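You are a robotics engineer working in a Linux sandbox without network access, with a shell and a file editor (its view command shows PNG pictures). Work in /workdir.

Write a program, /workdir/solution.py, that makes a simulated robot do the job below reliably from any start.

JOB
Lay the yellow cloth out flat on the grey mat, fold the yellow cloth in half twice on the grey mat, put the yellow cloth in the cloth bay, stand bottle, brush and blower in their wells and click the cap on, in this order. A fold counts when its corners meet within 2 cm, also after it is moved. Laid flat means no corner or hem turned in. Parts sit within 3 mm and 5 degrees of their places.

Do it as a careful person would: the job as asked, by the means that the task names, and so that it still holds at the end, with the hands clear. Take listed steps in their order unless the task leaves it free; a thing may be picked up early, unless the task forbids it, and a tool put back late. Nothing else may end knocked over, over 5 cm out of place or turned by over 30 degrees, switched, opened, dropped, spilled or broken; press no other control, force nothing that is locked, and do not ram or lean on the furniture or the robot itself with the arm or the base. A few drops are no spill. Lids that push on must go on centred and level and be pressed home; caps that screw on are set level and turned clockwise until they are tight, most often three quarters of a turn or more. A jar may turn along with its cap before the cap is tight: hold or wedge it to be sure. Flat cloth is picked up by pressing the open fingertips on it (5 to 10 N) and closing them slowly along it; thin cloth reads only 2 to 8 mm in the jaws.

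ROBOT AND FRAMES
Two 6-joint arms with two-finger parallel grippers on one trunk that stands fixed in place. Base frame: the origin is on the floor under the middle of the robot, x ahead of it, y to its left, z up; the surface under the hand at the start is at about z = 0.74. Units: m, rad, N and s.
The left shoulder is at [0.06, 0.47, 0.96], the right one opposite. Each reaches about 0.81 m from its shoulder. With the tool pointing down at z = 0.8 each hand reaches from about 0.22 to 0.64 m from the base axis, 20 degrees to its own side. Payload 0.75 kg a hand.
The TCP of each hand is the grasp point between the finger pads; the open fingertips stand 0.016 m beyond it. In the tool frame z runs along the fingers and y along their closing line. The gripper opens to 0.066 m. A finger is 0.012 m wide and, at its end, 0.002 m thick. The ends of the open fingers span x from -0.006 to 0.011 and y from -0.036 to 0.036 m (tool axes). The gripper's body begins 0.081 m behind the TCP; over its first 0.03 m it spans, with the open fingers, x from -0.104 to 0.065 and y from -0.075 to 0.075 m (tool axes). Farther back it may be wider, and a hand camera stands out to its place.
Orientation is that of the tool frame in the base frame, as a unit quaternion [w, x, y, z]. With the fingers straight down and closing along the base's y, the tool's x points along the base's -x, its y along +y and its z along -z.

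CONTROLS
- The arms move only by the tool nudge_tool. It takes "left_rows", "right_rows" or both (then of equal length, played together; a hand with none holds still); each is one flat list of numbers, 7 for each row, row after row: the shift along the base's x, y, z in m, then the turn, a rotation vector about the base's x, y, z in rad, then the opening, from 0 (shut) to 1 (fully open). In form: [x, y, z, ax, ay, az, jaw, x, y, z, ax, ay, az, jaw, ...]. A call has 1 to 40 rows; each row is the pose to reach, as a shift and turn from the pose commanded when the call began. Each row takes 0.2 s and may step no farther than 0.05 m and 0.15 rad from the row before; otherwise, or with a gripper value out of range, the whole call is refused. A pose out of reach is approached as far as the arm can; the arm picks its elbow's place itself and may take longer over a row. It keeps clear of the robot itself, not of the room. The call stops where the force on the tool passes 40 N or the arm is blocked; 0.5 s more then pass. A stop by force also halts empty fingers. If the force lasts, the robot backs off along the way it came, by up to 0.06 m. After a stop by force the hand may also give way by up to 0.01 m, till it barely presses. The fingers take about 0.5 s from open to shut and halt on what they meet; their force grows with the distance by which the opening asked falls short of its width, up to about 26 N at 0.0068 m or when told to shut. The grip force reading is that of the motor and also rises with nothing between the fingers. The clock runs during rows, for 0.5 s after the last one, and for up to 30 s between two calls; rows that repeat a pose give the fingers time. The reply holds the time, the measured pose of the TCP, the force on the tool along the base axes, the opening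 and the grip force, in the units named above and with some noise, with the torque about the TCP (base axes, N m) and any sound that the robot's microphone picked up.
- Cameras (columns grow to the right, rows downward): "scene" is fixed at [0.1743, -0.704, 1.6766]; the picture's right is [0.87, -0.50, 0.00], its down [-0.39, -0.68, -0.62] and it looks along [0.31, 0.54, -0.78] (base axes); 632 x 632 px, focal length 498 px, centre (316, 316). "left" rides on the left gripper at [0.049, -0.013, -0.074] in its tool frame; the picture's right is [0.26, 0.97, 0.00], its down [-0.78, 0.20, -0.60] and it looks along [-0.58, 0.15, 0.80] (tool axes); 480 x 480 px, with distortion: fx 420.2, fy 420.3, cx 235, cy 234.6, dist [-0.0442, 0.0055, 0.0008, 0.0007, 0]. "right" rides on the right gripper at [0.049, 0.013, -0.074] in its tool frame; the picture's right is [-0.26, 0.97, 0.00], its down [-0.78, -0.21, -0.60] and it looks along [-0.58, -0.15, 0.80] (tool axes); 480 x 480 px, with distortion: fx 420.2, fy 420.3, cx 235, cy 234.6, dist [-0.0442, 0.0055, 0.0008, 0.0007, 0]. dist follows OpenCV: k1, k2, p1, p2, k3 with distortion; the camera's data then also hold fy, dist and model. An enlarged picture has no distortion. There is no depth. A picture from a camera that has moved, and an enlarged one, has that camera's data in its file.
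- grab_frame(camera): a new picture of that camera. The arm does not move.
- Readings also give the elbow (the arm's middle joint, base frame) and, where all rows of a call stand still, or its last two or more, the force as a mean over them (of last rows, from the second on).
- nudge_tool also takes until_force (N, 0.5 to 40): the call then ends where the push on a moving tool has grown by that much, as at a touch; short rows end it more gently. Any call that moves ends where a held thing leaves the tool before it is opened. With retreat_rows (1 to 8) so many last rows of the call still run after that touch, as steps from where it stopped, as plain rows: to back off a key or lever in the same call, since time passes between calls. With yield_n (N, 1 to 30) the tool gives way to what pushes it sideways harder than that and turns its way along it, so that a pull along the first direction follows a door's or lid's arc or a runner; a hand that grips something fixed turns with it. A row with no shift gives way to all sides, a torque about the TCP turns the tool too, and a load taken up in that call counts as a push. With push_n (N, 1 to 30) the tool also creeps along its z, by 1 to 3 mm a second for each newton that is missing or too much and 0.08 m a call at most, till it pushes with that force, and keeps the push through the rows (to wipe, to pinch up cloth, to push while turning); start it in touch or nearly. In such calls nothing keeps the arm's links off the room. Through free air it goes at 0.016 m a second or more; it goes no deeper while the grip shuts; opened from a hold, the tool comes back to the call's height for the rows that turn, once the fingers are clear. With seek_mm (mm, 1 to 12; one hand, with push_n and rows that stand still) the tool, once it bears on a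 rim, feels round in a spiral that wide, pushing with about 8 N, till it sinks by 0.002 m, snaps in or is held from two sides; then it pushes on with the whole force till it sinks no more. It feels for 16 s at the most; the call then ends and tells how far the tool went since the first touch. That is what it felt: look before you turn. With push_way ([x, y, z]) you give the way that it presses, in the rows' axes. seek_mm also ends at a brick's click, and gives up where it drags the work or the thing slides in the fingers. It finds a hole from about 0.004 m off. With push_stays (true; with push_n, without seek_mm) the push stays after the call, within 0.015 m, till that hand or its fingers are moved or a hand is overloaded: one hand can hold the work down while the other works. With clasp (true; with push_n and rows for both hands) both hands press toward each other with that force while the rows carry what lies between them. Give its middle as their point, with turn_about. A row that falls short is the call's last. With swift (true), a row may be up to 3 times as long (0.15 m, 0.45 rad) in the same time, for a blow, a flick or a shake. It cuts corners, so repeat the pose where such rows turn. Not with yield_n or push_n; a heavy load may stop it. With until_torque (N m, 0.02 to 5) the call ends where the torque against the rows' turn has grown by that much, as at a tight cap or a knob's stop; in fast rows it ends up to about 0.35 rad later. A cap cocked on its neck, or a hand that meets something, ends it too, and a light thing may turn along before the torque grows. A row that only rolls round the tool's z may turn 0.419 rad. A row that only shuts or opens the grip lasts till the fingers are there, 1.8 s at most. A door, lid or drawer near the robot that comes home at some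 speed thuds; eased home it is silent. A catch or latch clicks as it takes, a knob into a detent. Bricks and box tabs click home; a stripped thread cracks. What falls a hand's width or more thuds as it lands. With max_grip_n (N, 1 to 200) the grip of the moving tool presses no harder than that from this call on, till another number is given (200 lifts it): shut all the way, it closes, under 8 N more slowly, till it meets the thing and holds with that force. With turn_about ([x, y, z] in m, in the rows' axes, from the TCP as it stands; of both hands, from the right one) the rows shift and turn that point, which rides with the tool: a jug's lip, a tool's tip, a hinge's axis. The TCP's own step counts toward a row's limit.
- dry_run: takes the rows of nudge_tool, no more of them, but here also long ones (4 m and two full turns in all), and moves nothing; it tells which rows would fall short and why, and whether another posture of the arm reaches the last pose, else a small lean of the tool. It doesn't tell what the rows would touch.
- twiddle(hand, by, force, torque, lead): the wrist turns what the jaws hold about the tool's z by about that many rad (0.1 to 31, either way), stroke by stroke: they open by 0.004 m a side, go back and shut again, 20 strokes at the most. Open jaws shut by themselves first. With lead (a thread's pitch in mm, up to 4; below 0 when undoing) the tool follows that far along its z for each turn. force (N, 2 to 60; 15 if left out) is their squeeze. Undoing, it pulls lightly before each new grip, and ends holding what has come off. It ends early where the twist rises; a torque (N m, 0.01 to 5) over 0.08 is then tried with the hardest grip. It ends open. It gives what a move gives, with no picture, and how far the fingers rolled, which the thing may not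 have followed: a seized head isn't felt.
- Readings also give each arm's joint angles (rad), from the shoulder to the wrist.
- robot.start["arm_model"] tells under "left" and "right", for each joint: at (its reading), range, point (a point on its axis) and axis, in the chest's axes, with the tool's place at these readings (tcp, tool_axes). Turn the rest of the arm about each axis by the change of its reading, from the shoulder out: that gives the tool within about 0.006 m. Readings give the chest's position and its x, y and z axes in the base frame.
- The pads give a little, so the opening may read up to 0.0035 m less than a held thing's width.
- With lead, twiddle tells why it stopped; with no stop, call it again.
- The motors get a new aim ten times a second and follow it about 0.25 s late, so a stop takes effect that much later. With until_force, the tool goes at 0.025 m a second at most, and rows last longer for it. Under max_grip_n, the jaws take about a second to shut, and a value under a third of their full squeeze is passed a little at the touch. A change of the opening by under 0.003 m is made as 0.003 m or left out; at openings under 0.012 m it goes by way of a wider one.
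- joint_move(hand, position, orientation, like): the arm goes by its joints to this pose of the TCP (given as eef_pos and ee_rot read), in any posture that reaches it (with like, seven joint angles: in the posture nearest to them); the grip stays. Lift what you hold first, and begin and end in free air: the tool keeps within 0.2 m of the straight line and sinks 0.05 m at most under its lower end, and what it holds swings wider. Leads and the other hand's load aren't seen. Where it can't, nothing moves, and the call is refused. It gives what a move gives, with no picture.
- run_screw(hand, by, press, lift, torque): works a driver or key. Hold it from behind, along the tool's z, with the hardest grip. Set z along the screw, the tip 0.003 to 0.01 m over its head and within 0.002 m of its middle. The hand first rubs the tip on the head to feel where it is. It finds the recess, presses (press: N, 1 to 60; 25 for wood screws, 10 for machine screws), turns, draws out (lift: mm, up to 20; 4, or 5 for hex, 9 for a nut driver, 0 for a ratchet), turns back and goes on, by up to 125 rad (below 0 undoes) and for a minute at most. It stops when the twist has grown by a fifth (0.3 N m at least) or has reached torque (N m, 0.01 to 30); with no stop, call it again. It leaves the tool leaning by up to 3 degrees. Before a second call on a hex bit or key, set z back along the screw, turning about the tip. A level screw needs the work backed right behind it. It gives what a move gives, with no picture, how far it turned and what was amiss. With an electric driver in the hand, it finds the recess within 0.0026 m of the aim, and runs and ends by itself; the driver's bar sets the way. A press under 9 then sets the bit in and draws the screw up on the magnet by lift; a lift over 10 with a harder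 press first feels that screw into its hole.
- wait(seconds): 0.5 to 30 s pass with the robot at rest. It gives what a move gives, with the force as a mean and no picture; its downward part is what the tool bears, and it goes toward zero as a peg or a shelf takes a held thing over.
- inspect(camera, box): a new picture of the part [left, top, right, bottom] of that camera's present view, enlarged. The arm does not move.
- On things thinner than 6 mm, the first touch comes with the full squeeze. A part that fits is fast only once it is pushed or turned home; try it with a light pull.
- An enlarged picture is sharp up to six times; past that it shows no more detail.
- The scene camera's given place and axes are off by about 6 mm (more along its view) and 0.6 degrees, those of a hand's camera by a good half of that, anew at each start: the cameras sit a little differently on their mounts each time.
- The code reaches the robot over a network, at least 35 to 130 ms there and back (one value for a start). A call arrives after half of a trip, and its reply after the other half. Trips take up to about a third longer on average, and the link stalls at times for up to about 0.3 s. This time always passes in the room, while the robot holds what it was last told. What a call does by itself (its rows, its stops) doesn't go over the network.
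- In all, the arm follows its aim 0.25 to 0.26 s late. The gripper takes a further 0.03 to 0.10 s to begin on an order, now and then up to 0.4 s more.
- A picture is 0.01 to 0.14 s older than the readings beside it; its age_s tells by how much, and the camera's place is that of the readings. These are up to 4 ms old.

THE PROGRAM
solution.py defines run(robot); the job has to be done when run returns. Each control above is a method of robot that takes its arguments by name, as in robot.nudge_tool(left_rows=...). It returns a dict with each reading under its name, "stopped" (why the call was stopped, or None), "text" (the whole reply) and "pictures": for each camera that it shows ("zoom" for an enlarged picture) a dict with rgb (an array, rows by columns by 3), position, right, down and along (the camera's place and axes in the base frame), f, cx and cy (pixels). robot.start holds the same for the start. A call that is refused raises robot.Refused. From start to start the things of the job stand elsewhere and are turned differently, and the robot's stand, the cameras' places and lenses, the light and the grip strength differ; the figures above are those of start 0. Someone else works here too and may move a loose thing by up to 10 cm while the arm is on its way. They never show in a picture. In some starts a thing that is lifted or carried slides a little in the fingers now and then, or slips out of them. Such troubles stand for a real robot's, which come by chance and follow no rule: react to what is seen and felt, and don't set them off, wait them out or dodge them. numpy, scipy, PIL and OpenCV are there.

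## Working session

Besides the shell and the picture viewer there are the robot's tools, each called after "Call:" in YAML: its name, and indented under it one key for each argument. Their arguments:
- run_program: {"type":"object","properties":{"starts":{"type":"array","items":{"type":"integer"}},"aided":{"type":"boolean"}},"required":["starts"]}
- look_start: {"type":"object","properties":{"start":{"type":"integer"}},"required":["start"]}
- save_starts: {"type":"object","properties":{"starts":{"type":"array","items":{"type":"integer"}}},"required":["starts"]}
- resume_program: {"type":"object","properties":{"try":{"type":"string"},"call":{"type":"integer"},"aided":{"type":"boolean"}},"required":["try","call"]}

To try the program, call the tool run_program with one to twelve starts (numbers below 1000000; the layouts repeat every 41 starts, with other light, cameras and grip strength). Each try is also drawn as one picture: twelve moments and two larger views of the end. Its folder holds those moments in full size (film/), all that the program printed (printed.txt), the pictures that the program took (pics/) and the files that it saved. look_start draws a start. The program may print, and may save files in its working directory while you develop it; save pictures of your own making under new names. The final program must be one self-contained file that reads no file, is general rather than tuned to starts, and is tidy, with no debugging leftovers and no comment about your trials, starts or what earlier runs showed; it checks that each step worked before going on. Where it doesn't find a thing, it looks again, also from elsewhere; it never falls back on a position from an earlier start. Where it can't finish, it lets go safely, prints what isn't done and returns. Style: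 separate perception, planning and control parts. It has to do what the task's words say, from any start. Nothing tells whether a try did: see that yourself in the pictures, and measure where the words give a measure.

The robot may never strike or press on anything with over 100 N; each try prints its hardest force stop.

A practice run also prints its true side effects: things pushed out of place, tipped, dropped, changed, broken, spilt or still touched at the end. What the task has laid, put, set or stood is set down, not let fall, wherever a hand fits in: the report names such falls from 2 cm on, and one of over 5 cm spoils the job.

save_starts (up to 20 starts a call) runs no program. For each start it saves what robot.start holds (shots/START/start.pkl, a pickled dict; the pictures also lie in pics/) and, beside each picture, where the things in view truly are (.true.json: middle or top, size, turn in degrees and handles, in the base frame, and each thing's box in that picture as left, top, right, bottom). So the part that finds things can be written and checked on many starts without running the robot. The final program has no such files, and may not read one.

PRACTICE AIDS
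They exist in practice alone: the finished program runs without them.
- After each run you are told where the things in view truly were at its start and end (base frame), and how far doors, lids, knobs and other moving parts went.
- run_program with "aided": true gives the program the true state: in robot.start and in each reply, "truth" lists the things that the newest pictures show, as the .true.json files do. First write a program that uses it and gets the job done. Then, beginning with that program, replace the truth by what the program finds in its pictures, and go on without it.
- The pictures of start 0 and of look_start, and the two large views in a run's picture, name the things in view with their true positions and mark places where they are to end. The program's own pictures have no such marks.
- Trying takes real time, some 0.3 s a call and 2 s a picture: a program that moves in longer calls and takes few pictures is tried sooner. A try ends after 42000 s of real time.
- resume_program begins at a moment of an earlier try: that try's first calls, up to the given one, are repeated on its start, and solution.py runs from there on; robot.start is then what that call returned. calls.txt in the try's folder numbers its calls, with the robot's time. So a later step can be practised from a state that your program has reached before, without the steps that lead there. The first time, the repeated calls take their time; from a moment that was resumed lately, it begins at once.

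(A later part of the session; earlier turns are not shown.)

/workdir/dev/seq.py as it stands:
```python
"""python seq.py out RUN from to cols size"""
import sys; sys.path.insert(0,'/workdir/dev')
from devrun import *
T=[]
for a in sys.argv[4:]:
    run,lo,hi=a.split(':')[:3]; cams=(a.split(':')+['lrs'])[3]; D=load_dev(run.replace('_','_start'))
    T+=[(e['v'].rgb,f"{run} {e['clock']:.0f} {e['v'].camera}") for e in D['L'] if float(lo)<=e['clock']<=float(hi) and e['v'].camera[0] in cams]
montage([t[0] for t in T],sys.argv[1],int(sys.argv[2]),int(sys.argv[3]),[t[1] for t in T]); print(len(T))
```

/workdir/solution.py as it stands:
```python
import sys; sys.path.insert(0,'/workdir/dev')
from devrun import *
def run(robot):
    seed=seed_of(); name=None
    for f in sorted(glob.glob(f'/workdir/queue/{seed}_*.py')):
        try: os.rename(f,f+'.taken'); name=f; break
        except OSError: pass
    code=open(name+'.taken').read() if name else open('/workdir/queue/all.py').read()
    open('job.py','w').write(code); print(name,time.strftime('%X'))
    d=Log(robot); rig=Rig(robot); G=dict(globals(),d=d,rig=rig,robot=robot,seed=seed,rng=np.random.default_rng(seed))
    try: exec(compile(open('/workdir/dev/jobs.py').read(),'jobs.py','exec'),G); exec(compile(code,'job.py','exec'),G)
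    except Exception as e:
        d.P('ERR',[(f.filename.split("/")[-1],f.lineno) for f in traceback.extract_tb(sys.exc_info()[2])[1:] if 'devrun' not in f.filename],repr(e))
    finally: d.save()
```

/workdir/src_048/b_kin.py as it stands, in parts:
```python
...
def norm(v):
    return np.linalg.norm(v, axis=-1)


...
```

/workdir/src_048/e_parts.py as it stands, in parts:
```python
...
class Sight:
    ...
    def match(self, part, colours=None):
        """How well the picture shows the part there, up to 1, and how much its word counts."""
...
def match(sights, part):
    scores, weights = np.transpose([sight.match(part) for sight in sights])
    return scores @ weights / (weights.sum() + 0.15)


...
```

View /tmp/b.png

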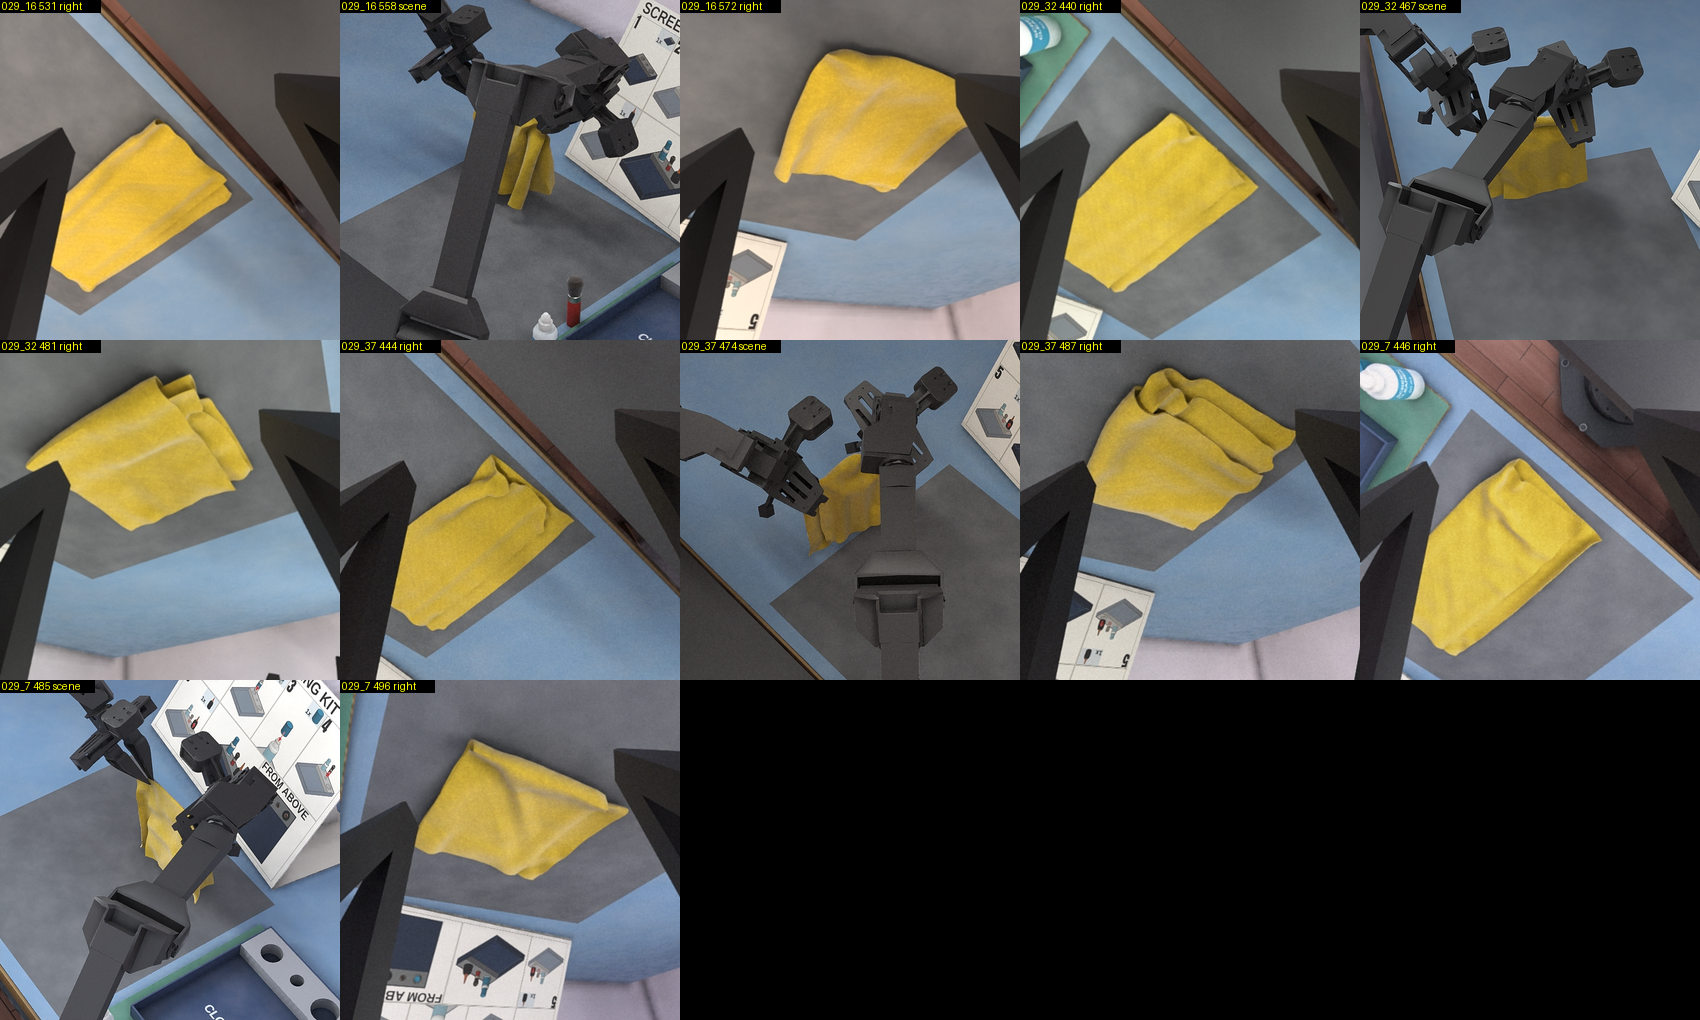

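```bash
cd /workdir; cat dev/story.py | head -20; python dev/story.py 049_2 049_12:200:400 049_14:150:450 049_5:150:440 | cut -c1-200
```

```text
import sys,re
for a in sys.argv[1:]:
    run=a.split(':')[0].replace('_','_start'); lo,hi=[float(x) for x in (a.split(':')+['0','9999'])[1:3]] if a.count(':')==2 else (0,9999)
    print('==',a); line=''
    for l in open(f'/workdir/runs/{run}/log.txt'):
        m=re.match(r'\[(\d+) (\d+)\] +(.*)',l)
        if not m or not lo<=float(m[2])<=hi: continue
        t,s=m[2],m[3]
        if s.startswith('pinched'): line+=' pinch '+' '.join('%s%s@%s/%.1f'%(h,c,dd,float(o)*1000) for h,c,dd,o in re.findall(r"'(\w)': \((\d), (\d+), \[.*?\], ([\d.]+)\)",s))
        elif s.startswith('stretched'): line+=' str '+s.split()[1]
        elif s.startswith('outline'):
            m2=re.match(r'outline area ([\d.]+) open ([\d.]+) sides (\[.*?\]) skew (\S+) z (\[.*?\])',s)
            line+=f'\n {t}: A{m2[1]} sk{m2[4]} z{m2[5]}'.replace(', ',',') if m2 else f'\n {t}: A'+s.split()[2]
        elif s.startswith('square'): line+=' '+re.sub(r'square support ([\d.]+) skew (\S+) corners (\[.*?\]) faults (.*)',r'sup\1 q\2 \3 \4',s).replace(', ',',').replace(': ',':')
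        elif s.startswith('true corners'): line+=' T'+str([int(b) for a_,b in re.findall(r'\((-?\d+), (\d+)\)',s)]).replace(' ','')
        elif s.startswith('ACT'): line+=' => '+('lay'+(' FLIP' if "'flip': 1" in s else '' if 'flip' in s else ' (opposite)') if 'spread_once' in s else s[4:].split(' lean')[0])
        elif s.startswith(('spreading','STOP','FAILED')): line+=' !!'+s[:60]
    print(line[1:])
== 049_2
 72: A0.23 pinch l0@29/3.9
 102: A0.30 pinch r0@36/2.3
 124: A0.42 pinch r0@37/0.8 l3@25/2.7 str 250 => lay FLIP
 167: A0.58 pinch l3@29/3.1 r2@23/8.6 str 197 => lay
 212: A0.79 sk-6.9 z[1,1,5,10] sup0.55 q2.7 [103,52,2,2] {0:103,16:52} T[137,54,50,37] pinch l2@19/3.1 r1@20/2.7 => lay FLIP
 258: A0.81 sk-5.2 z[1,18,9,1] sup0.60 q1.2 [6,29,89,22] {16:29,32:89,48:22} T[3,61,114,22] => sweep 3 ([[347, -123, 741], [583, -202, 757], [619, 91, 749], [432, 176, 741]], 0.77)
 277: A0.80 sk-7.9 z[1,17,9,1] sup0.51 q-1.0 [5,37,91,5] {16:37,32:91} T[5,69,113,3] pinch l3@19/2.3 r0@21/2.7 => lay
 314: A0.95 sk-0.9 z[4,6,8,5] sup0.74 q-2.3 [11,2,5,18] {0:11,48:18,57:12} T[6,5,6,13] => draw [53, -3]
 336: A0.98 sk-0.3 z[3,6,6,2] sup0.92 q-0.8 [6,0,3,7] {} T[6,5,5,5] => unskew -2.9
 357: A0.99 sk1.0 z[5,6,5,2] sup0.97 q1.0 [3,3,4,8] {} T[4,3,5,5] => draw [-26, -8]
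 374: A1.00 sk0.2 z[5,6,5,1] sup0.96 q0.0 [1,1,0,2] {} T[4,3,3,1] => draw [35, -4]
 396: A1.00 sk0.2 z[4,6,5,1] sup0.95 q0.2 [2,1,2,3] {} T[3,3,4,2] pinch l3@19/2.3 r0@22/3.1 => lay FLIP
 429: A0.92 sk3.8 z[1,15,23,1] sup0.76 q-0.5 [4,32,7,6] {16:32,24:29} T[4,75,43,3] !!spreading: the corner is no longer there
 438: A0.92 sk3.8 z[1,15,23,1] sup0.75 q-0.2 [4,33,14,6] {16:33,32:14,24:28} T[4,74,43,3] !!spreading: the corner is no longer there
 447: A0.92 sk3.8 z[1,15,23,1] pinch l3@113/2.3 r0@84/2.7
 492: A0.55
 565: A0.29 pinch r1@127/7.4
 595: A0.26
== 049_12:200:400
 204: A0.83 sk-13.6 z[8,4,4,1] sup0.64 q0.7 [89,5,5,26] {0:89,48:26} T[122,9,5,23] pinch l2@13/3.4 r3@4/2.2 => lay FLIP
 253: A0.80 sk0.8 z[18,1,8,17] sup0.45 q-3.0 [29,7,21,80] {0:29,32:21,48:80} T[48,4,25,109] => sweep 2 ([[571, -135, 741], [489, 154, 750], [305, 97, 754], [316, -193, 758]], 0.84)
 274: A0.84 sk4.5 z[18,1,10,14] sup0.58 q-0.2 [28,9,9,76] {0:28,48:76} T[50,9,19,107] pinch l1@16/3.2 r0@21/2.2 => lay
 327: A0.93 sk-0.6 z[6,1,10,10] sup0.72 q1.0 [8,13,14,8] {16:13,32:14,25:25} T[6,14,23,8] => draw [-60, -19]
 350: A0.98 sk-1.5 z[6,4,10,11] sup0.85 q-0.7 [5,6,9,9] {} T[6,7,17,5] => draw [54, -5]
 374: A1.00 sk-1.1 z[6,4,10,11] sup0.89 q0.8 [6,2,5,7] {} T[4,2,13,5] => unskew 2.7
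 393: A0.98 sk-2.6 z[6,5,10,13] sup0.90 q-1.2 [5,2,7,9] {} T[4,1,14,6]
== 049_14:150:450
=> sweep 0 ([[689, -232, 741], [380, -274, 741], [355, 28, 741], [569, 11, 743]], 0.88)
 160: A0.90 sk-10.5 z[1,1,3,1] sup0.65 q-6.0 [5,8,27,52] {32:27,48:52} T[5,6,80,50] pinch l2@27/2.7 r1@23/2.7 => lay
 197: A0.95 sk-0.5 z[4,1,10,17] sup0.73 q-1.2 [9,8,3,18] {48:18} T[5,5,6,12] => sweep 3 ([[566, -237, 741], [253, -200, 742], [280, 105, 748], [587, 71, 750]], 0.97)
 217: A0.97 sk-2.0 z[2,1,10,8] sup0.89 q-0.8 [17,7,1,3] {0:17} T[11,4,7,2] => sweep 0 ([[565, -251, 741], [252, -258, 742], [249, 46, 744], [560, 59, 750]], 0.98)
 236: A0.94 sk1.1 z[2,1,10,4] sup0.77 q0.8 [18,4,1,21] {0:18,48:21} T[2,2,7,13] pinch l3@17/2.0 r0@16/3.1 => lay FLIP
 276: A0.87 sk-7.9 z[12,5,1,2] sup0.57 q-2.5 [44,6,22,30] {0:44,32:22,48:30} T[9,11,56,12] => sweep 2 ([[277, -198, 751], [586, -159, 746], [501, 141, 741], [256, 104, 742]], 0.89)
 297: A0.91 sk-1.2 z[11,6,1,-2] sup0.64 q-0.8 [14,6,8,49] {0:14,48:49} T[12,8,19,17] pinch l2@3/3.1 r1@1/2.0 => lay
 336: A0.92 sk-3.5 z[9,9,1,1] sup0.72 q-2.3 [4,19,16,9] {16:19,32:16,48:9} T[5,23,41,6] => sweep 1 ([[308, -226, 749], [601, -298, 749], [669, -15, 746], [372, 77, 742]], 0.94)
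 359: A0.96 sk-2.6 z[9,9,6,2] sup0.75 q-2.0 [6,5,16,8] {32:16,28:11} T[3,10,22,7] => draw [-42, 22]
 380: A0.98 sk-1.7 z[6,9,6,1] sup0.86 q-2.2 [1,5,12,6] {32:12,27:10} T[3,11,17,4]
 386: A0.98 sk-1.7 z[6,9,6,1] sup0.86 q-2.2 [1,4,12,6] {32:12,27:10} T[3,11,17,4] => draw [-21, 2]
 408: A0.96 sk-1.8 z[6,9,6,1] sup0.79 q-2.5 [4,10,13,5] {32:13,28:13} T[8,16,18,4] => draw [57, 2]
 430: A0.99 sk-0.9 z[6,11,4,1] sup0.87 q-3.0 [1,1,4,9] {} T[4,10,7,7] pinch l3@20/2.0 r0@24/1.7
== 049_5:150:440
pinch r0@30/1.7
 167: A0.38 pinch r0@30/1.7 l3@19/2.7 str 257 => lay FLIP
 218: A0.84 sk-15.7 z[1,5,10,1] sup0.58 q-1.0 [17,32,65,5] {0:17,16:32,32:65} T[11,35,164,2] => sweep 0 ([[676, -228, 745], [366, -234, 741], [388, 57, 741], [538, 23, 751]], 0.79)
 238: A0.82 sk-12.3 z[1,5,11,1] sup0.42 q1.0 [11,37,85,18] {0:11,16:37,32:85,48:18} T[7,38,170,19] pinch l2@25/2.7 r1@25/3.1 => lay
 276: A0.96 sk0.4 z[1,5,1,14] sup0.76 q-1.2 [9,5,5,21] {0:9,48:21} T[5,7,3,12] => sweep 3 ([[558, -230, 745], [245, -194, 741], [266, 107, 748], [577, 82, 741]], 0.97)
 298: A0.96 sk-1.7 z[1,5,1,8] sup0.85 q-1.2 [19,3,6,5] {0:19} T[15,7,4,1] => sweep 0 ([[554, -247, 745], [240, -247, 740], [238, 56, 744], [552, 66, 741]], 0.97)
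 317: A0.92 sk0.7 z[0,5,1,4] sup0.75 q-0.5 [22,3,6,29] {0:22,48:29} T[5,6,4,11] pinch l3@7/8.2 r0@20/2.4 => lay FLIP
 357: A0.91 sk0.3 z[5,11,4,-17] sup0.75 q-1.5 [14,1,3,45] {0:14,48:45} T[6,6,2,10] pinch l2@7/2.7 r1@1/3.4 => lay
 397: A0.98 sk1.0 z[1,1,1,13] sup0.85 q-0.3 [4,10,9,10] {16:10,48:10,21:9} T[3,14,7,5] => draw [-30, -15]
 420: A0.99 sk0.6 z[1,1,1,14] sup0.88 q-0.3 [4,8,5,9] {} T[3,6,4,6] => draw [45, -4]
```

```bash
cd /workdir; cat > dev/first.py <<'E'
import sys,re,glob,ast,numpy as np
for r in sys.argv[1:]:
  for f in sorted(glob.glob(f'/workdir/runs/{r}_start*/log.txt')):
    out=f.split('/')[-2][4:]+':'
    for l in open(f):
        m=re.match(r'\[(\d+) (\d+)\] (pinched|hang|carried) (\{.*\}) (\(.*\))',l)
        if 'ACT spread_once' in l: break
        if m:
            H=ast.literal_eval(m[4]); C=np.array(ast.literal_eval(m[5])[0])
            if m[3]=='carried' and len(H)>1: continue
            h=list(H)[-1] if m[3]=='pinched' else 'r'
            out+=' %s %s%s/%.1f'%(m[3][:3],h,str(np.linalg.norm(C-H[h][2],axis=1).round().astype(int).tolist()).replace(' ',''),H[h][3]*1000)
    print(out[:330])
E
python dev/first.py 049 048; python dev/heaps.py 2>&1 | tail -1; cat dev/heaps.py
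```

```text
IndexError: list index out of range
"""python heaps.py out cols half batch index: the index-th outline of each start"""
from corners2 import *
T=[]
for run in sorted(glob.glob(f'/workdir/runs/{sys.argv[4]}_start*'))[:int(sys.argv[6]) if len(sys.argv)>6 else 99]:
    D=load_dev(run.split('/')[-1]); ev=[e for e in D['events'] if e['kind']=='outline']
    for i in eval(sys.argv[5]):
        E=ev[i]; h=float(sys.argv[3]); img,to=topimg(views_at(D,E['n']),D['cal'],E['centre'],h,h/200)
        for k,c in enumerate(E['C']): cv2.circle(img,to(c),2,(255,0,0),-1); cv2.putText(img,f'{k}:{int((c[2]-TABLE)*1000)}',tuple(np.add(to(c),6)),0,.45,(255,0,0),1)
        for t in E['tips']:
            t=Tip(*t)
            if t.score>.2: cv2.line(img,to(t.point),to(t.point+.03*t.score*t.out),(0,255,0),1)
        T.append((img,run.split('start')[-1]+' #%d'%i))
montage([t[0] for t in T],sys.argv[1],int(sys.argv[2]),400,[t[1] for t in T])Traceback (most recent call last):
  File "/workdir/dev/first.py", line 12, in <module>
    out+=' %s %s%s/%.1f'%(m[3][:3],h,str(np.linalg.norm(C-H[h][2],axis=1).round().astype(int).tolist()).replace(' ',''),H[h][3]*1000)
                                                          ~^^^
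KeyError: 'r'
```

```bash
cd /workdir; sed -i "s/h=list(H)\[-1\] if m\[3\]=='pinched' else 'r'/h=list(H)[-1] if m[3]=='pinched' or 'r' not in H else 'r'/; s/if m\[3\]=='carried' and len(H)>1: continue/if m[3]=='carried': continue/" dev/first.py; python dev/first.py 049 048; cd dev; python heaps.py /tmp/a.png 4 .17 049 '[0]' 8
```

```text
start0: pin l[29,54,200,112]/2.6 pin r[22,129,122,270]/3.6 pin l[266,79,201,23]/2.6 han r[22,259,390,266]/1.7
start10: pin l[32,40,187,83]/2.7 pin r[32,153,269,272]/2.7 pin l[258,89,242,21]/2.7 han r[29,141,339,252]/1.9
start11: pin l[33,86,204,76]/8.2 pin r[35,141,303,187]/4.4 pin l[195,71,246,27]/4.0 han r[35,129,310,268]/1.8
start12: pin l[30,54,199,106]/3.1 pin r[24,141,198,264]/1.6 pin l[255,78,182,21]/2.5 han r[23,244,377,264]/1.6
start13: pin l[20,82,189,84]/3.1 pin r[18,68,217,272]/2.7 pin l[271,171,152,22]/2.7 han r[19,256,394,278]/2.7
start14: pin l[31,83,202,90]/2.0 pin r[37,51,237,184]/6.1 pin l[218,140,195,28]/3.7 han r[39,263,373,249]/1.7
start16: pin l[35,20,186,96]/3.8 pin r[30,110,170,272]/2.5 pin l[263,125,197,21]/3.5 han r[29,149,330,258]/2.3
start2: pin l[29,64,200,88]/3.9 pin r[37,92,142,240]/2.3 pin l[251,141,180,24]/2.7 han r[36,122,306,257]/0.8
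start4: pin l[29,70,193,95]/3.2 pin r[30,149,286,208]/3.1 pin l[212,56,216,12]/7.0 han r[30,146,313,243]/2.7
start5: pin l[37,61,187,109]/2.0 pin r[30,129,282,227]/1.7 pin l[224,79,212,19]/2.7 han r[31,259,363,254]/1.4
start7: pin l[32,61,194,130]/1.5 pin r[29,220,312,238]/1.5 pin l[239,38,195,7]/7.6 han r[29,257,382,217]/1.5
start8: pin l[32,66,177,90]/2.8 pin r[23,119,241,174]/2.4 pin l[172,17,221,25]/2.0 han r[24,262,380,273]/2.4
start0: pin l[29,51,201,110]/2.3 pin r[27,92,132,215]/5.0 pin l[261,125,207,23]/2.6 han r[28,240,374,261]/1.7
start10: pin l[33,27,184,84]/3.0 pin r[21,152,251,270]/3.0 pin l[262,83,230,22]/2.7 han r[19,250,388,267]/2.7
start11: pin l[37,87,199,72]/3.6 pin r[33,156,314,293]/0.0 pin r[39,150,307,287]/1.4 pin l[282,123,275,23]/3.2 han r[45,140,317,268]/1.0
start12: pin l[27,60,201,115]/2.5 pin r[24,141,201,270]/3.8 pin l[266,80,182,23]/2.9 han r[24,243,373,267]/1.4
start13: pin l[31,77,185,80]/4.1 pin r[26,102,231,201]/2.7 pin l[196,40,165,22]/6.1 han r[28,247,387,278]/2.7
start14: pin l[35,81,198,88]/1.7 pin r[34,65,251,272]/2.4 pin l[269,175,200,22]/3.1 han r[36,242,372,260]/2.0
start16: pin l[193,143,23,195]/8.7 pin r[249,200,23,246]/2.9 pin l[84,7,269,162]/8.3 han r[283,256,23,250]/2.0
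start2: pin l[28,62,200,94]/2.0 pin r[14,128,103,209]/7.4 pin l[250,96,156,5]/3.5 han r[21,264,340,234]/3.1
start4: pin l[28,60,185,97]/2.0 pin r[24,175,280,220]/2.0 pin l[211,11,216,24]/3.1 han r[22,252,302,223]/1.9
start5: pin l[38,61,202,112]/2.4 pin r[27,153,268,232]/2.7 pin l[216,57,217,18]/3.1 han r[27,247,366,264]/2.0
start7: pin l[34,61,192,129]/2.7 pin r[27,221,319,237]/3.8 pin l[327,164,10,208]/1.5
start8: pin l[31,64,179,91]/2.8 pin r[31,91,246,177]/3.2 pin l[216,41,220,19]/2.8 han r[32,246,326,259]/1.6
```

View /tmp/a.png

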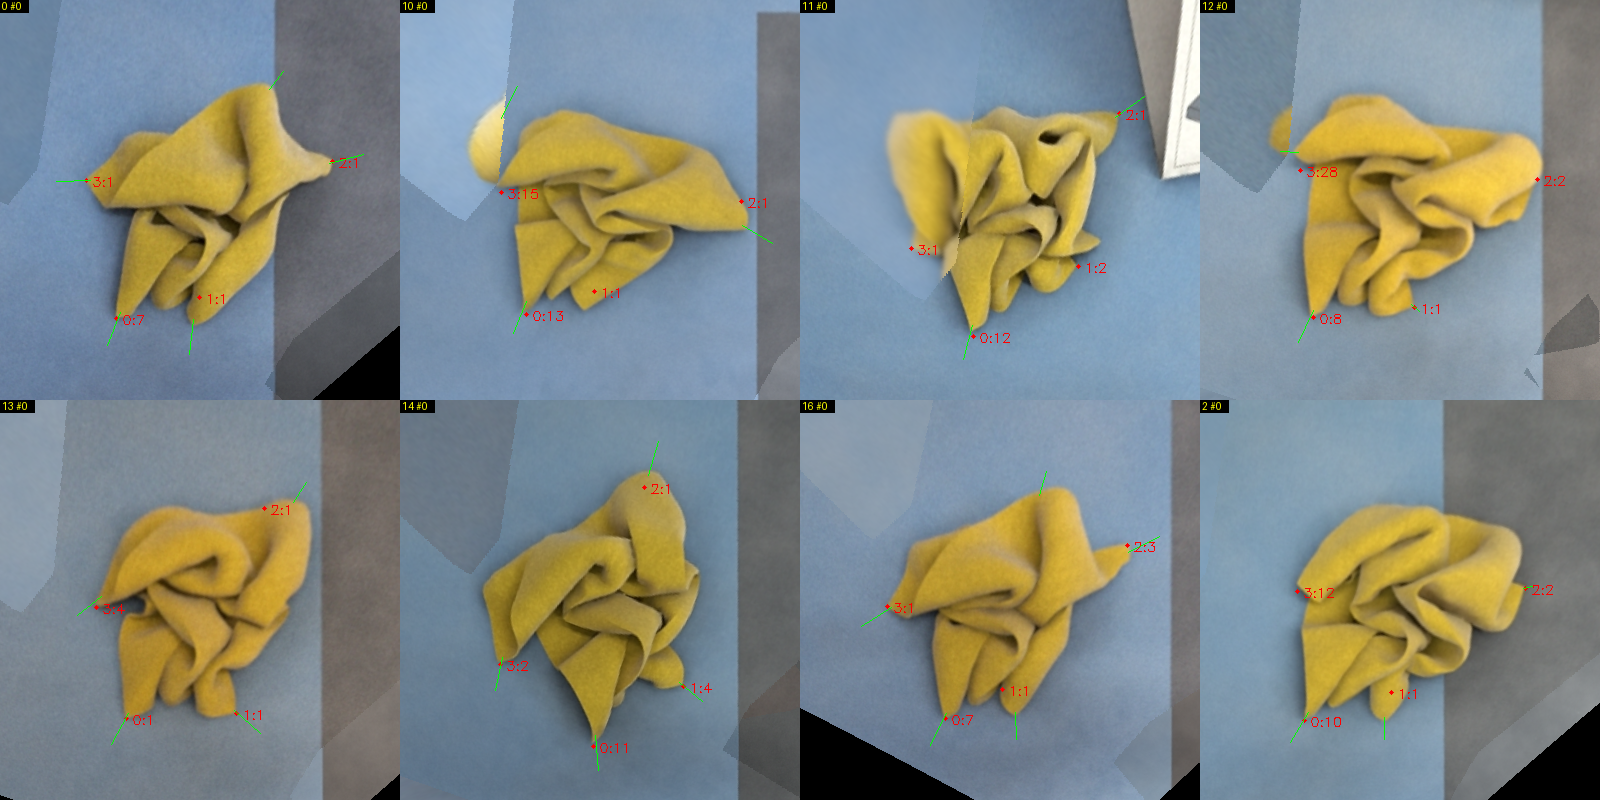

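```bash
cd /workdir/dev; python corners2.py /tmp/a.png 4 .19 047_9:311 047_39:354 047_3:242 047_27:360 047_17:339 049_12:436 049_5:477 047_21:486; cat t_reach.py; cat mock.py | head -60
```

```text
import sys,time,traceback; sys.path.insert(0,'/workdir/dev')
from mock import *
BAYS=[(.473,-.47),(.423,-.42),(.423,-.52),(.473,-.52),(.473,-.42),(.473,-.37)]
LEAF=[(.26,0,0),(.17,.01,6),(.2,.11,-19),(.185,-.1,15)]
def setup(bay,leaf):
    m=Mock(0); rig=m.rig=Rig(m); cal=rig.calibration=Calibration([bay[0]+.012,bay[1]+.35,0],[*bay,0]); room=rig.room=Room(cal); room.pushed_case=cal.case
    room.leaflet,room.leaflet_half=cal.mat@Pose([leaf[0],leaf[1],0],rot_z(np.radians(leaf[2]))),LEAFLET_HALF+.02
    w=ClothWork(rig); w.rounds=20; w.travel=.34; w.fullness=1.25; w.roll=.004; w.beyond=-.003; w.wider=-.003; w.high=.014
    return m,rig,room,w
def rect(c,a,b,yaw=0): return c+np.array([[-a,-b,0],[a,-b,0],[a,b,0],[-a,b,0]])/2@rot_z(yaw).T
def attempt(name,f,m,w):
    t,c=m.t,time.process_time()
    try: f(); r='%s %.0f/%.1f'%(name,m.t-t,time.process_time()-c)
    except Failed as e:
        r='**%s: %s @%s**'%(name,e,[x.name for x in traceback.extract_tb(sys.exc_info()[2])[-3:]]); w.held={}; m.held={}; m.q={h:resting_joints(w.room,h) for h in HANDS}; w.rig.read(m.reply())
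    return r
if __name__=='__main__':
  for bay in [BAYS[int(k)] for k in sys.argv[1]]:
    for leaf in [LEAF[int(k)] for k in sys.argv[2]]:
        m,rig,room,w=setup(bay,leaf); out=[]; S=CLOTH_SIDE
        def put(P): m.poly=P; w.middle=P.mean(0); return w.outline()
        o=put(rect(cloth_place(room,-1)-.02*AHEAD,S,S,.05)); q=Square(o)
        w.turned=False; out.append(attempt('flip',lambda:w.spread_once(o,q),m,w)); out.append(np.round(w.worn[0][:2],3))
        o=put(rect(w.middle+.01*AHEAD,S,S,.02)); q=Square(o); out.append(attempt('lay',lambda:w.spread_once(o,q),m,w))
        o=put(rect(cloth_place(room,-1)-.02*AHEAD,S,S,.05)); q=Square(o); q.lack[::16]=.03
        for c in range(4): out.append(attempt('sw%d'%c,lambda:w.sweep(q,c),m,w))
        out.append(attempt('draw+',lambda:w.draw(o,q,draw_goal(room,q,1,.04)),m,w))
        o=put(rect(cloth_place(room,1),S,S)); q=Square(o); q.lack[::16]=.03
        for c in (1,2): out.append(attempt('sw%d'%c,lambda:w.sweep(q,c),m,w))
        miss=''
        for sk in (.03,-.03): q.skew=sk; out.append(attempt('un',lambda:w.unskew(o,q,2*sk),m,w))
        out.append(attempt('f1',lambda:w.fold_first(Sheet(o)),m,w))
        o=put(rect(strip_place(room)+.07*LEFTWARD,S,STRIP_WIDTH)); out.append(attempt('f2',lambda:w.fold_second(Sheet(o)),m,w))
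        o=put(rect(strip_place(room)+.07*LEFTWARD+.078*AHEAD,.155,STRIP_WIDTH)); out.append(attempt('st',lambda:w.stow(Sheet(o)),m,w))
        print(bay,leaf,np.round([cloth_place(room,-1)[0],cloth_place(room,1)[0],strip_place(room)[0]],3),*out,'noplough',miss,flush=True)
"""kinematic stand-in for the robot: python mock.py START [file]"""
import sys,os,runpy; from copy import deepcopy; sys.path.insert(0,'/workdir/dev')
from lib import *
class Mock:
    class Refused(Exception): pass
    def __init__(s,seed):
        s.start=pickle.load(open(f'/workdir/shots/{seed}/start.pkl','rb')); V,s.T=shot(seed)
        s.start['truth']=list(s.T.values()); s.r={k:v for k,v in s.start.items() if k!='pictures'}
        s.q=rd_joints(s.start); s.held={}; s.t=0; s.n=0
        for h in HANDS: s.r[h+'_opening']=.066
    def reply(s,pics=None):
        r=dict(s.r); r['clock']=s.t; r['stopped']=None; r['pictures']=pics or {}; r['truth']=deepcopy(list(s.T.values())); s.n+=1
        for h in HANDS:
            q=s.q[h]*[SIDE[h],1,1,SIDE[h],1,SIDE[h]]; r[h+'_joint angles']=list(np.insert(q,2,0))
        return r
    def nudge_tool(s,**k):
        n=0
        for h in HANDS:
            if h+'_rows' not in k: continue
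            rows=np.array(k[h+'_rows']).reshape(-1,7); assert 1<=len(rows)<=40; assert n in (0,len(rows)); n=len(rows)
            P0=forward(h,s.q[h]); last=P0
            for row in rows:
                P=Pose(P0.p+row[:3],rot_exp(row[3:6])@P0.r); g=last.gap(P); assert g[0]<=.0505 and g[1]<=.151,('row too long',g); last=P
                q=inverse(h,P,s.q[h])
                if q is not None: s.q[h]=q
                else: print('mock: out of reach',h,P.p)
            C=s.T['yellow cloth']['own_corners']; tip=forward(h,s.q[h])(TIP)
            if rows[-1,6]<.02 and h not in s.held: s.held[h]=int(norm(np.array(C)-tip).argmin())
            if rows[-1,6]>.1: s.held.pop(h,None)
            if h in s.held: C[s.held[h]]=list(tip)
            s.r[h+'_opening']=max(.066*rows[-1,6],.003)
        s.t+=n*.2+.5
        return s.reply()
    def wait(s,seconds): s.t+=seconds; return s.reply()
    def grab_frame(s,camera):
        p=dict(s.start['pictures'][camera]); 
        if camera!='scene':
            P=forward(camera,s.q[camera])@CAMERA_MOUNT[camera]; p.update(position=P.p,right=P.r[:,0],down=P.r[:,1],along=P.r[:,2],rgb=p['rgb']*0+90)
            v=View(camera,p,s.q,None)
            if getattr(s,"rig",None): v.pose=s.rig.calibration.camera_pose(v)
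            img=np.ascontiguousarray(p['rgb']); C=np.array(s.poly if getattr(s,'poly',None) is not None else s.T['yellow cloth']['own_corners']); C=at_height(C,TABLE); C=C[np.argsort([bearing(c-C.mean(0)) for c in C])]
            pts=np.vstack([np.linspace(a,b,12) for a,b in zip(C,np.roll(C,-1,0))]); fill(img,v.project(pts),(200,170,30)); p['rgb']=img
        return s.reply({camera:p})
    def inspect(s,camera,box): return Mock.grab_frame(s,camera)
if __name__=='__main__':
    import traceback
    for seed in sys.argv[1].split(','):
        d=f'/tmp/mock_start{seed}'; os.makedirs(d,exist_ok=True); os.chdir(d); m=Mock(int(seed)); os.environ['MOCK']='1'
        print('== start',seed)
        try: runpy.run_path(sys.argv[2] if len(sys.argv)>2 else '/workdir/solution.py')['run'](m)
        except Exception: print([(f.filename.split("/")[-1],f.lineno) for f in traceback.extract_tb(sys.exc_info()[2])[1:]],repr(sys.exc_info()[1]))
        print('sim',round(m.t),'calls',m.n)
```

View /tmp/a.png

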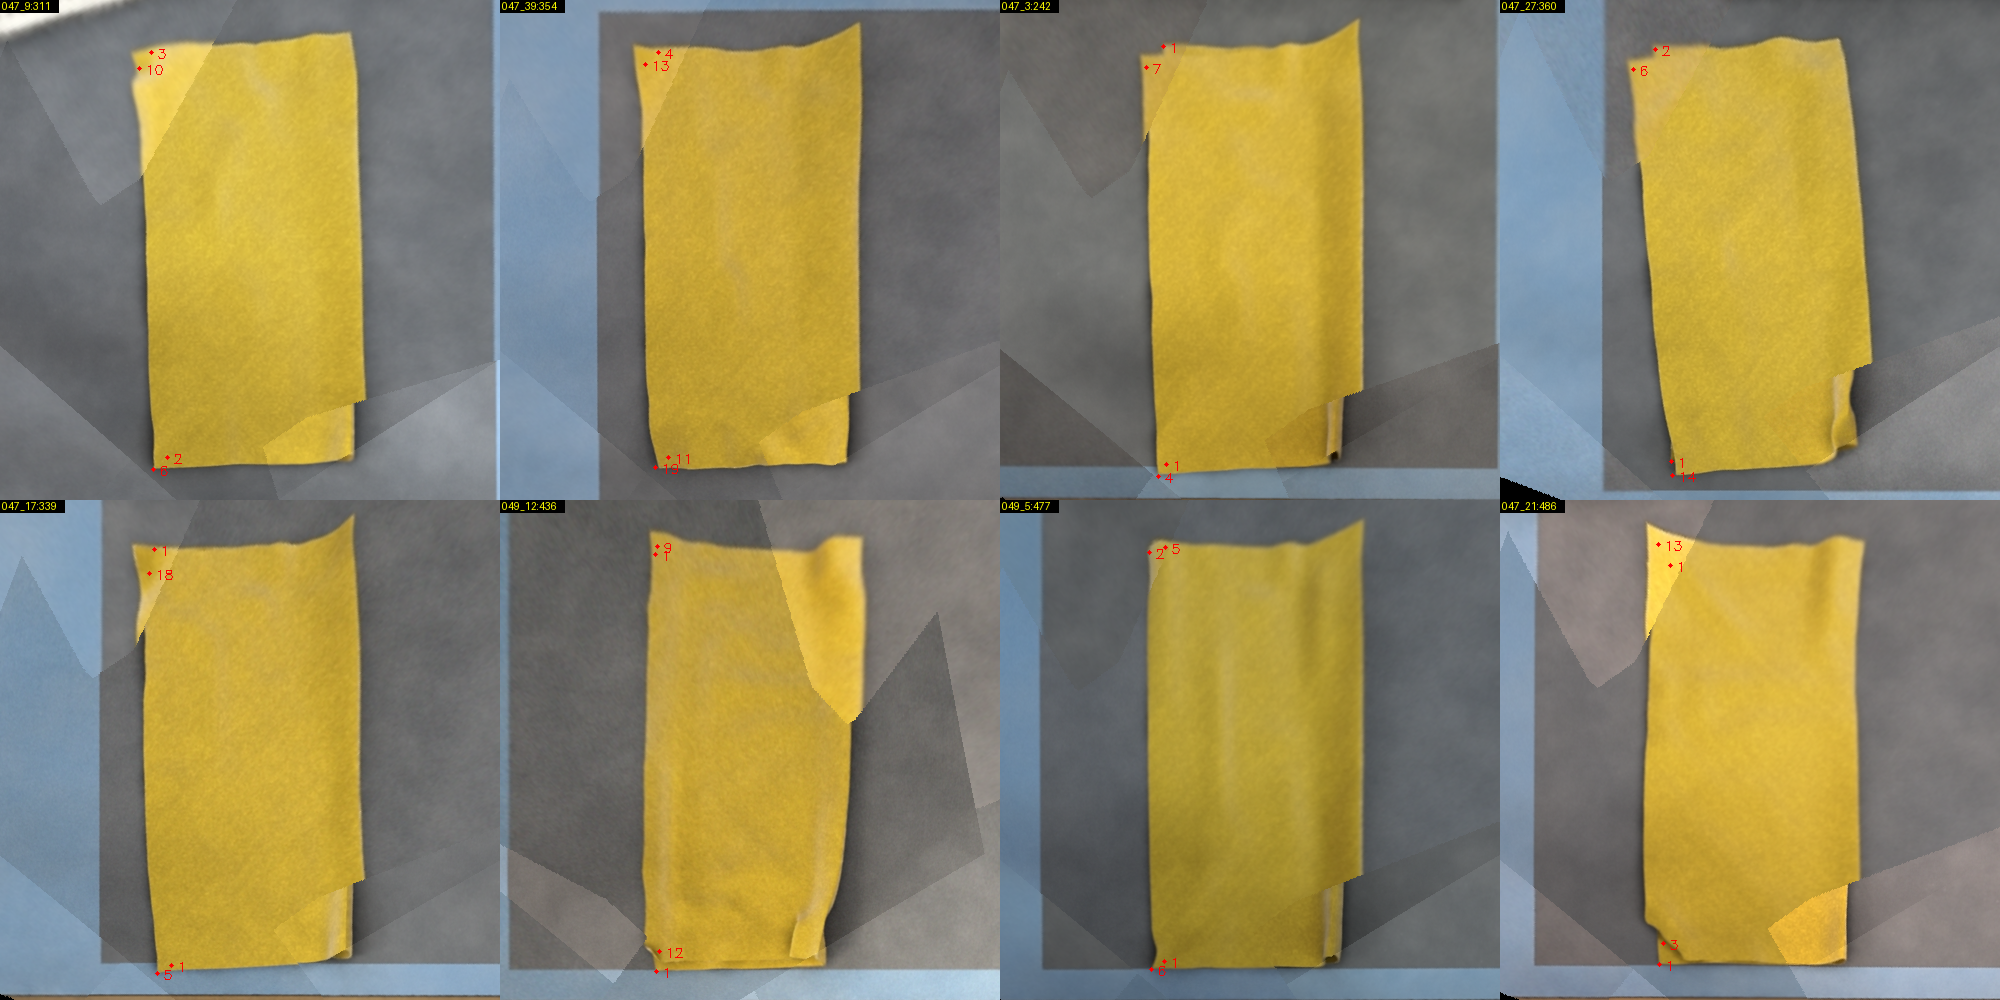

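```bash
cd /workdir; for s in 2 4 13 14 8 11; do f=runs/049_start$s/log.txt; if grep -q "down far" $f; then echo == $s; grep -E "\] (f1|f2|st max|FAILED|late|down|out far|scooped|slipped)" $f | cut -c1-175; fi; done; cd dev; python seq.py /tmp/b.png 5 380 049_13:405:450 047_39:374:410 2>&1 | tail -1
```

```text
== 2
[274 492] f1 roll 0.004 top-bottom far/near [0, 32, 9] [3, 31, 13] sheet [322, 173, 311, 161] 12 [4, 3, 2, 13] 274
[287 512] scooped left [328, -33, 752] 0.002 ([[613, -22, 750], [612, -54, 742], [315, -35, 741], [312, -26, 756]], 0.49)
[299 530] scooped right [314, -133, 755] 0.0078 ([[613, -24, 750], [612, -55, 742], [307, -32, 742], [312, -24, 763]], 0.48)
[306 539] late far [[-34, -31, 2], [-34, 1, 10]] near [[-165, -109, 37], [-93, -6, 87]] [0.002, 0.0027]
[312 543] down far [[-34, -30, 1], [-34, 1, 8]] near [[-40, -21, 7], [-58, -3, 21]] [0.002, 0.0027]
[315 546] slipped out left ([[581, -36, 747], [579, -67, 741], [574, -58, 746], [558, -26, 746]], 0.27)
[321 554] slipped out right ([[581, -36, 746], [579, -66, 741], [577, -56, 749], [565, -27, 742]], 0.28)
[324 556] out far [[-34, -29, 1], [-34, 2, 7]] near [[-38, -18, 9], [-50, 10, 2]] [0.0, 0.0164]
[328 565] f2 (-0.003, -0.003, 0.014) {'back': 36, 'slack': 19, 'apart': 123} max 41 near-far [-10, 10, 2] sheet [165, 174, 156, 170] 12 [1, 5, 6, 3] 328
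[347 595] st max 45 [68, 81, 760] outline [89, 102]
== 13
[267 482] f1 roll 0 top-bottom far/near [5, -1, 0] [11, 1, 26] sheet [321, 156, 313, 145] 11 [6, 1, 2, 11] 267
[280 504] scooped left [312, -24, 748] 0.0027 ([[600, -6, 747], [594, -5, 747], [295, -10, 743], [295, -6, 767]], 0.46)
[292 522] scooped right [306, -119, 757] 0.002 ([[600, -7, 747], [594, -6, 747], [294, -6, 749], [295, -2, 772]], 0.45)
[298 530] late far [[-9, 5, 7], [-3, 3, 7]] near [[-71, -14, 85], [-59, 7, 90]] [0.0024, 0.002]
[304 535] down far [[-10, 7, 7], [-5, 6, 7]] near [[-17, -12, 30], [-24, 12, 28]] [0.0027, 0.002]
[307 538] slipped out left ([[596, 2, 742], [590, 4, 742], [600, -13, 758], [601, -4, 747]], 0.25)
[313 546] slipped out right ([[597, 2, 742], [590, 4, 742], [600, -13, 757], [602, -5, 748]], 0.26)
[316 549] out far [[-10, 13, 3], [-3, 11, 2]] near [[0, -6, 18], [2, 3, 8]] [0.0, 0.0167]
[320 557] f2 (-0.003, -0.003, 0.014) {'back': 0, 'slack': 36, 'apart': 125} max 26 near-far [8, -13, 11] sheet [163, 164, 160, 156] 10 [1, 4, 4, 4] 320
[339 590] st max 52 [47, 85, 765] outline [98, 96]
== 8
[282 505] f1 roll 0.007 top-bottom far/near [18, -18, 3] [-24, -13, 1] sheet [325, 156, 321, 143] 10 [6, 3, 7, 13] 282
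[295 526] scooped left [304, -35, 747] 0.0028 ([[602, -18, 744], [582, -3, 741], [277, -37, 741], [296, -19, 762]], 0.48)
[307 542] scooped right [305, -133, 755] 0.0024 ([[601, -19, 745], [582, -3, 741], [276, -29, 747], [296, -17, 769]], 0.47)
[313 550] late far [[-25, 14, 1], [-7, -2, 5]] near [[-69, 10, 81], [-55, -19, 91]] [0.0028, 0.0022]
[319 555] down far [[-29, 18, 1], [-10, -1, 3]] near [[-33, 11, 27], [-4, -11, 24]] [0.0028, 0.0022]
[322 558] slipped out left ([[595, -21, 741], [567, 8, 741], [606, -23, 752], [592, -14, 749]], 0.27)
[328 565] slipped out right ([[596, -21, 741], [567, 8, 741], [605, -21, 752], [592, -15, 748]], 0.27)
[331 568] out far [[-28, 23, 1], [-1, -8, 1]] near [[-5, -2, 9], [7, -9, 13]] [0.0, 0.0164]
[335 576] f2 (-0.003, -0.003, 0.014) {'back': 0, 'slack': 37, 'apart': 116} max 49 near-far [15, -13, 10] sheet [161, 196, 167, 155] 15 [1, 16, 20, 5] 335
14
```

```bash
cd /workdir/dev; python seq.py /tmp/b.png 5 380 049_13:480:592 2>&1 | tail -1
```

```text
19
```

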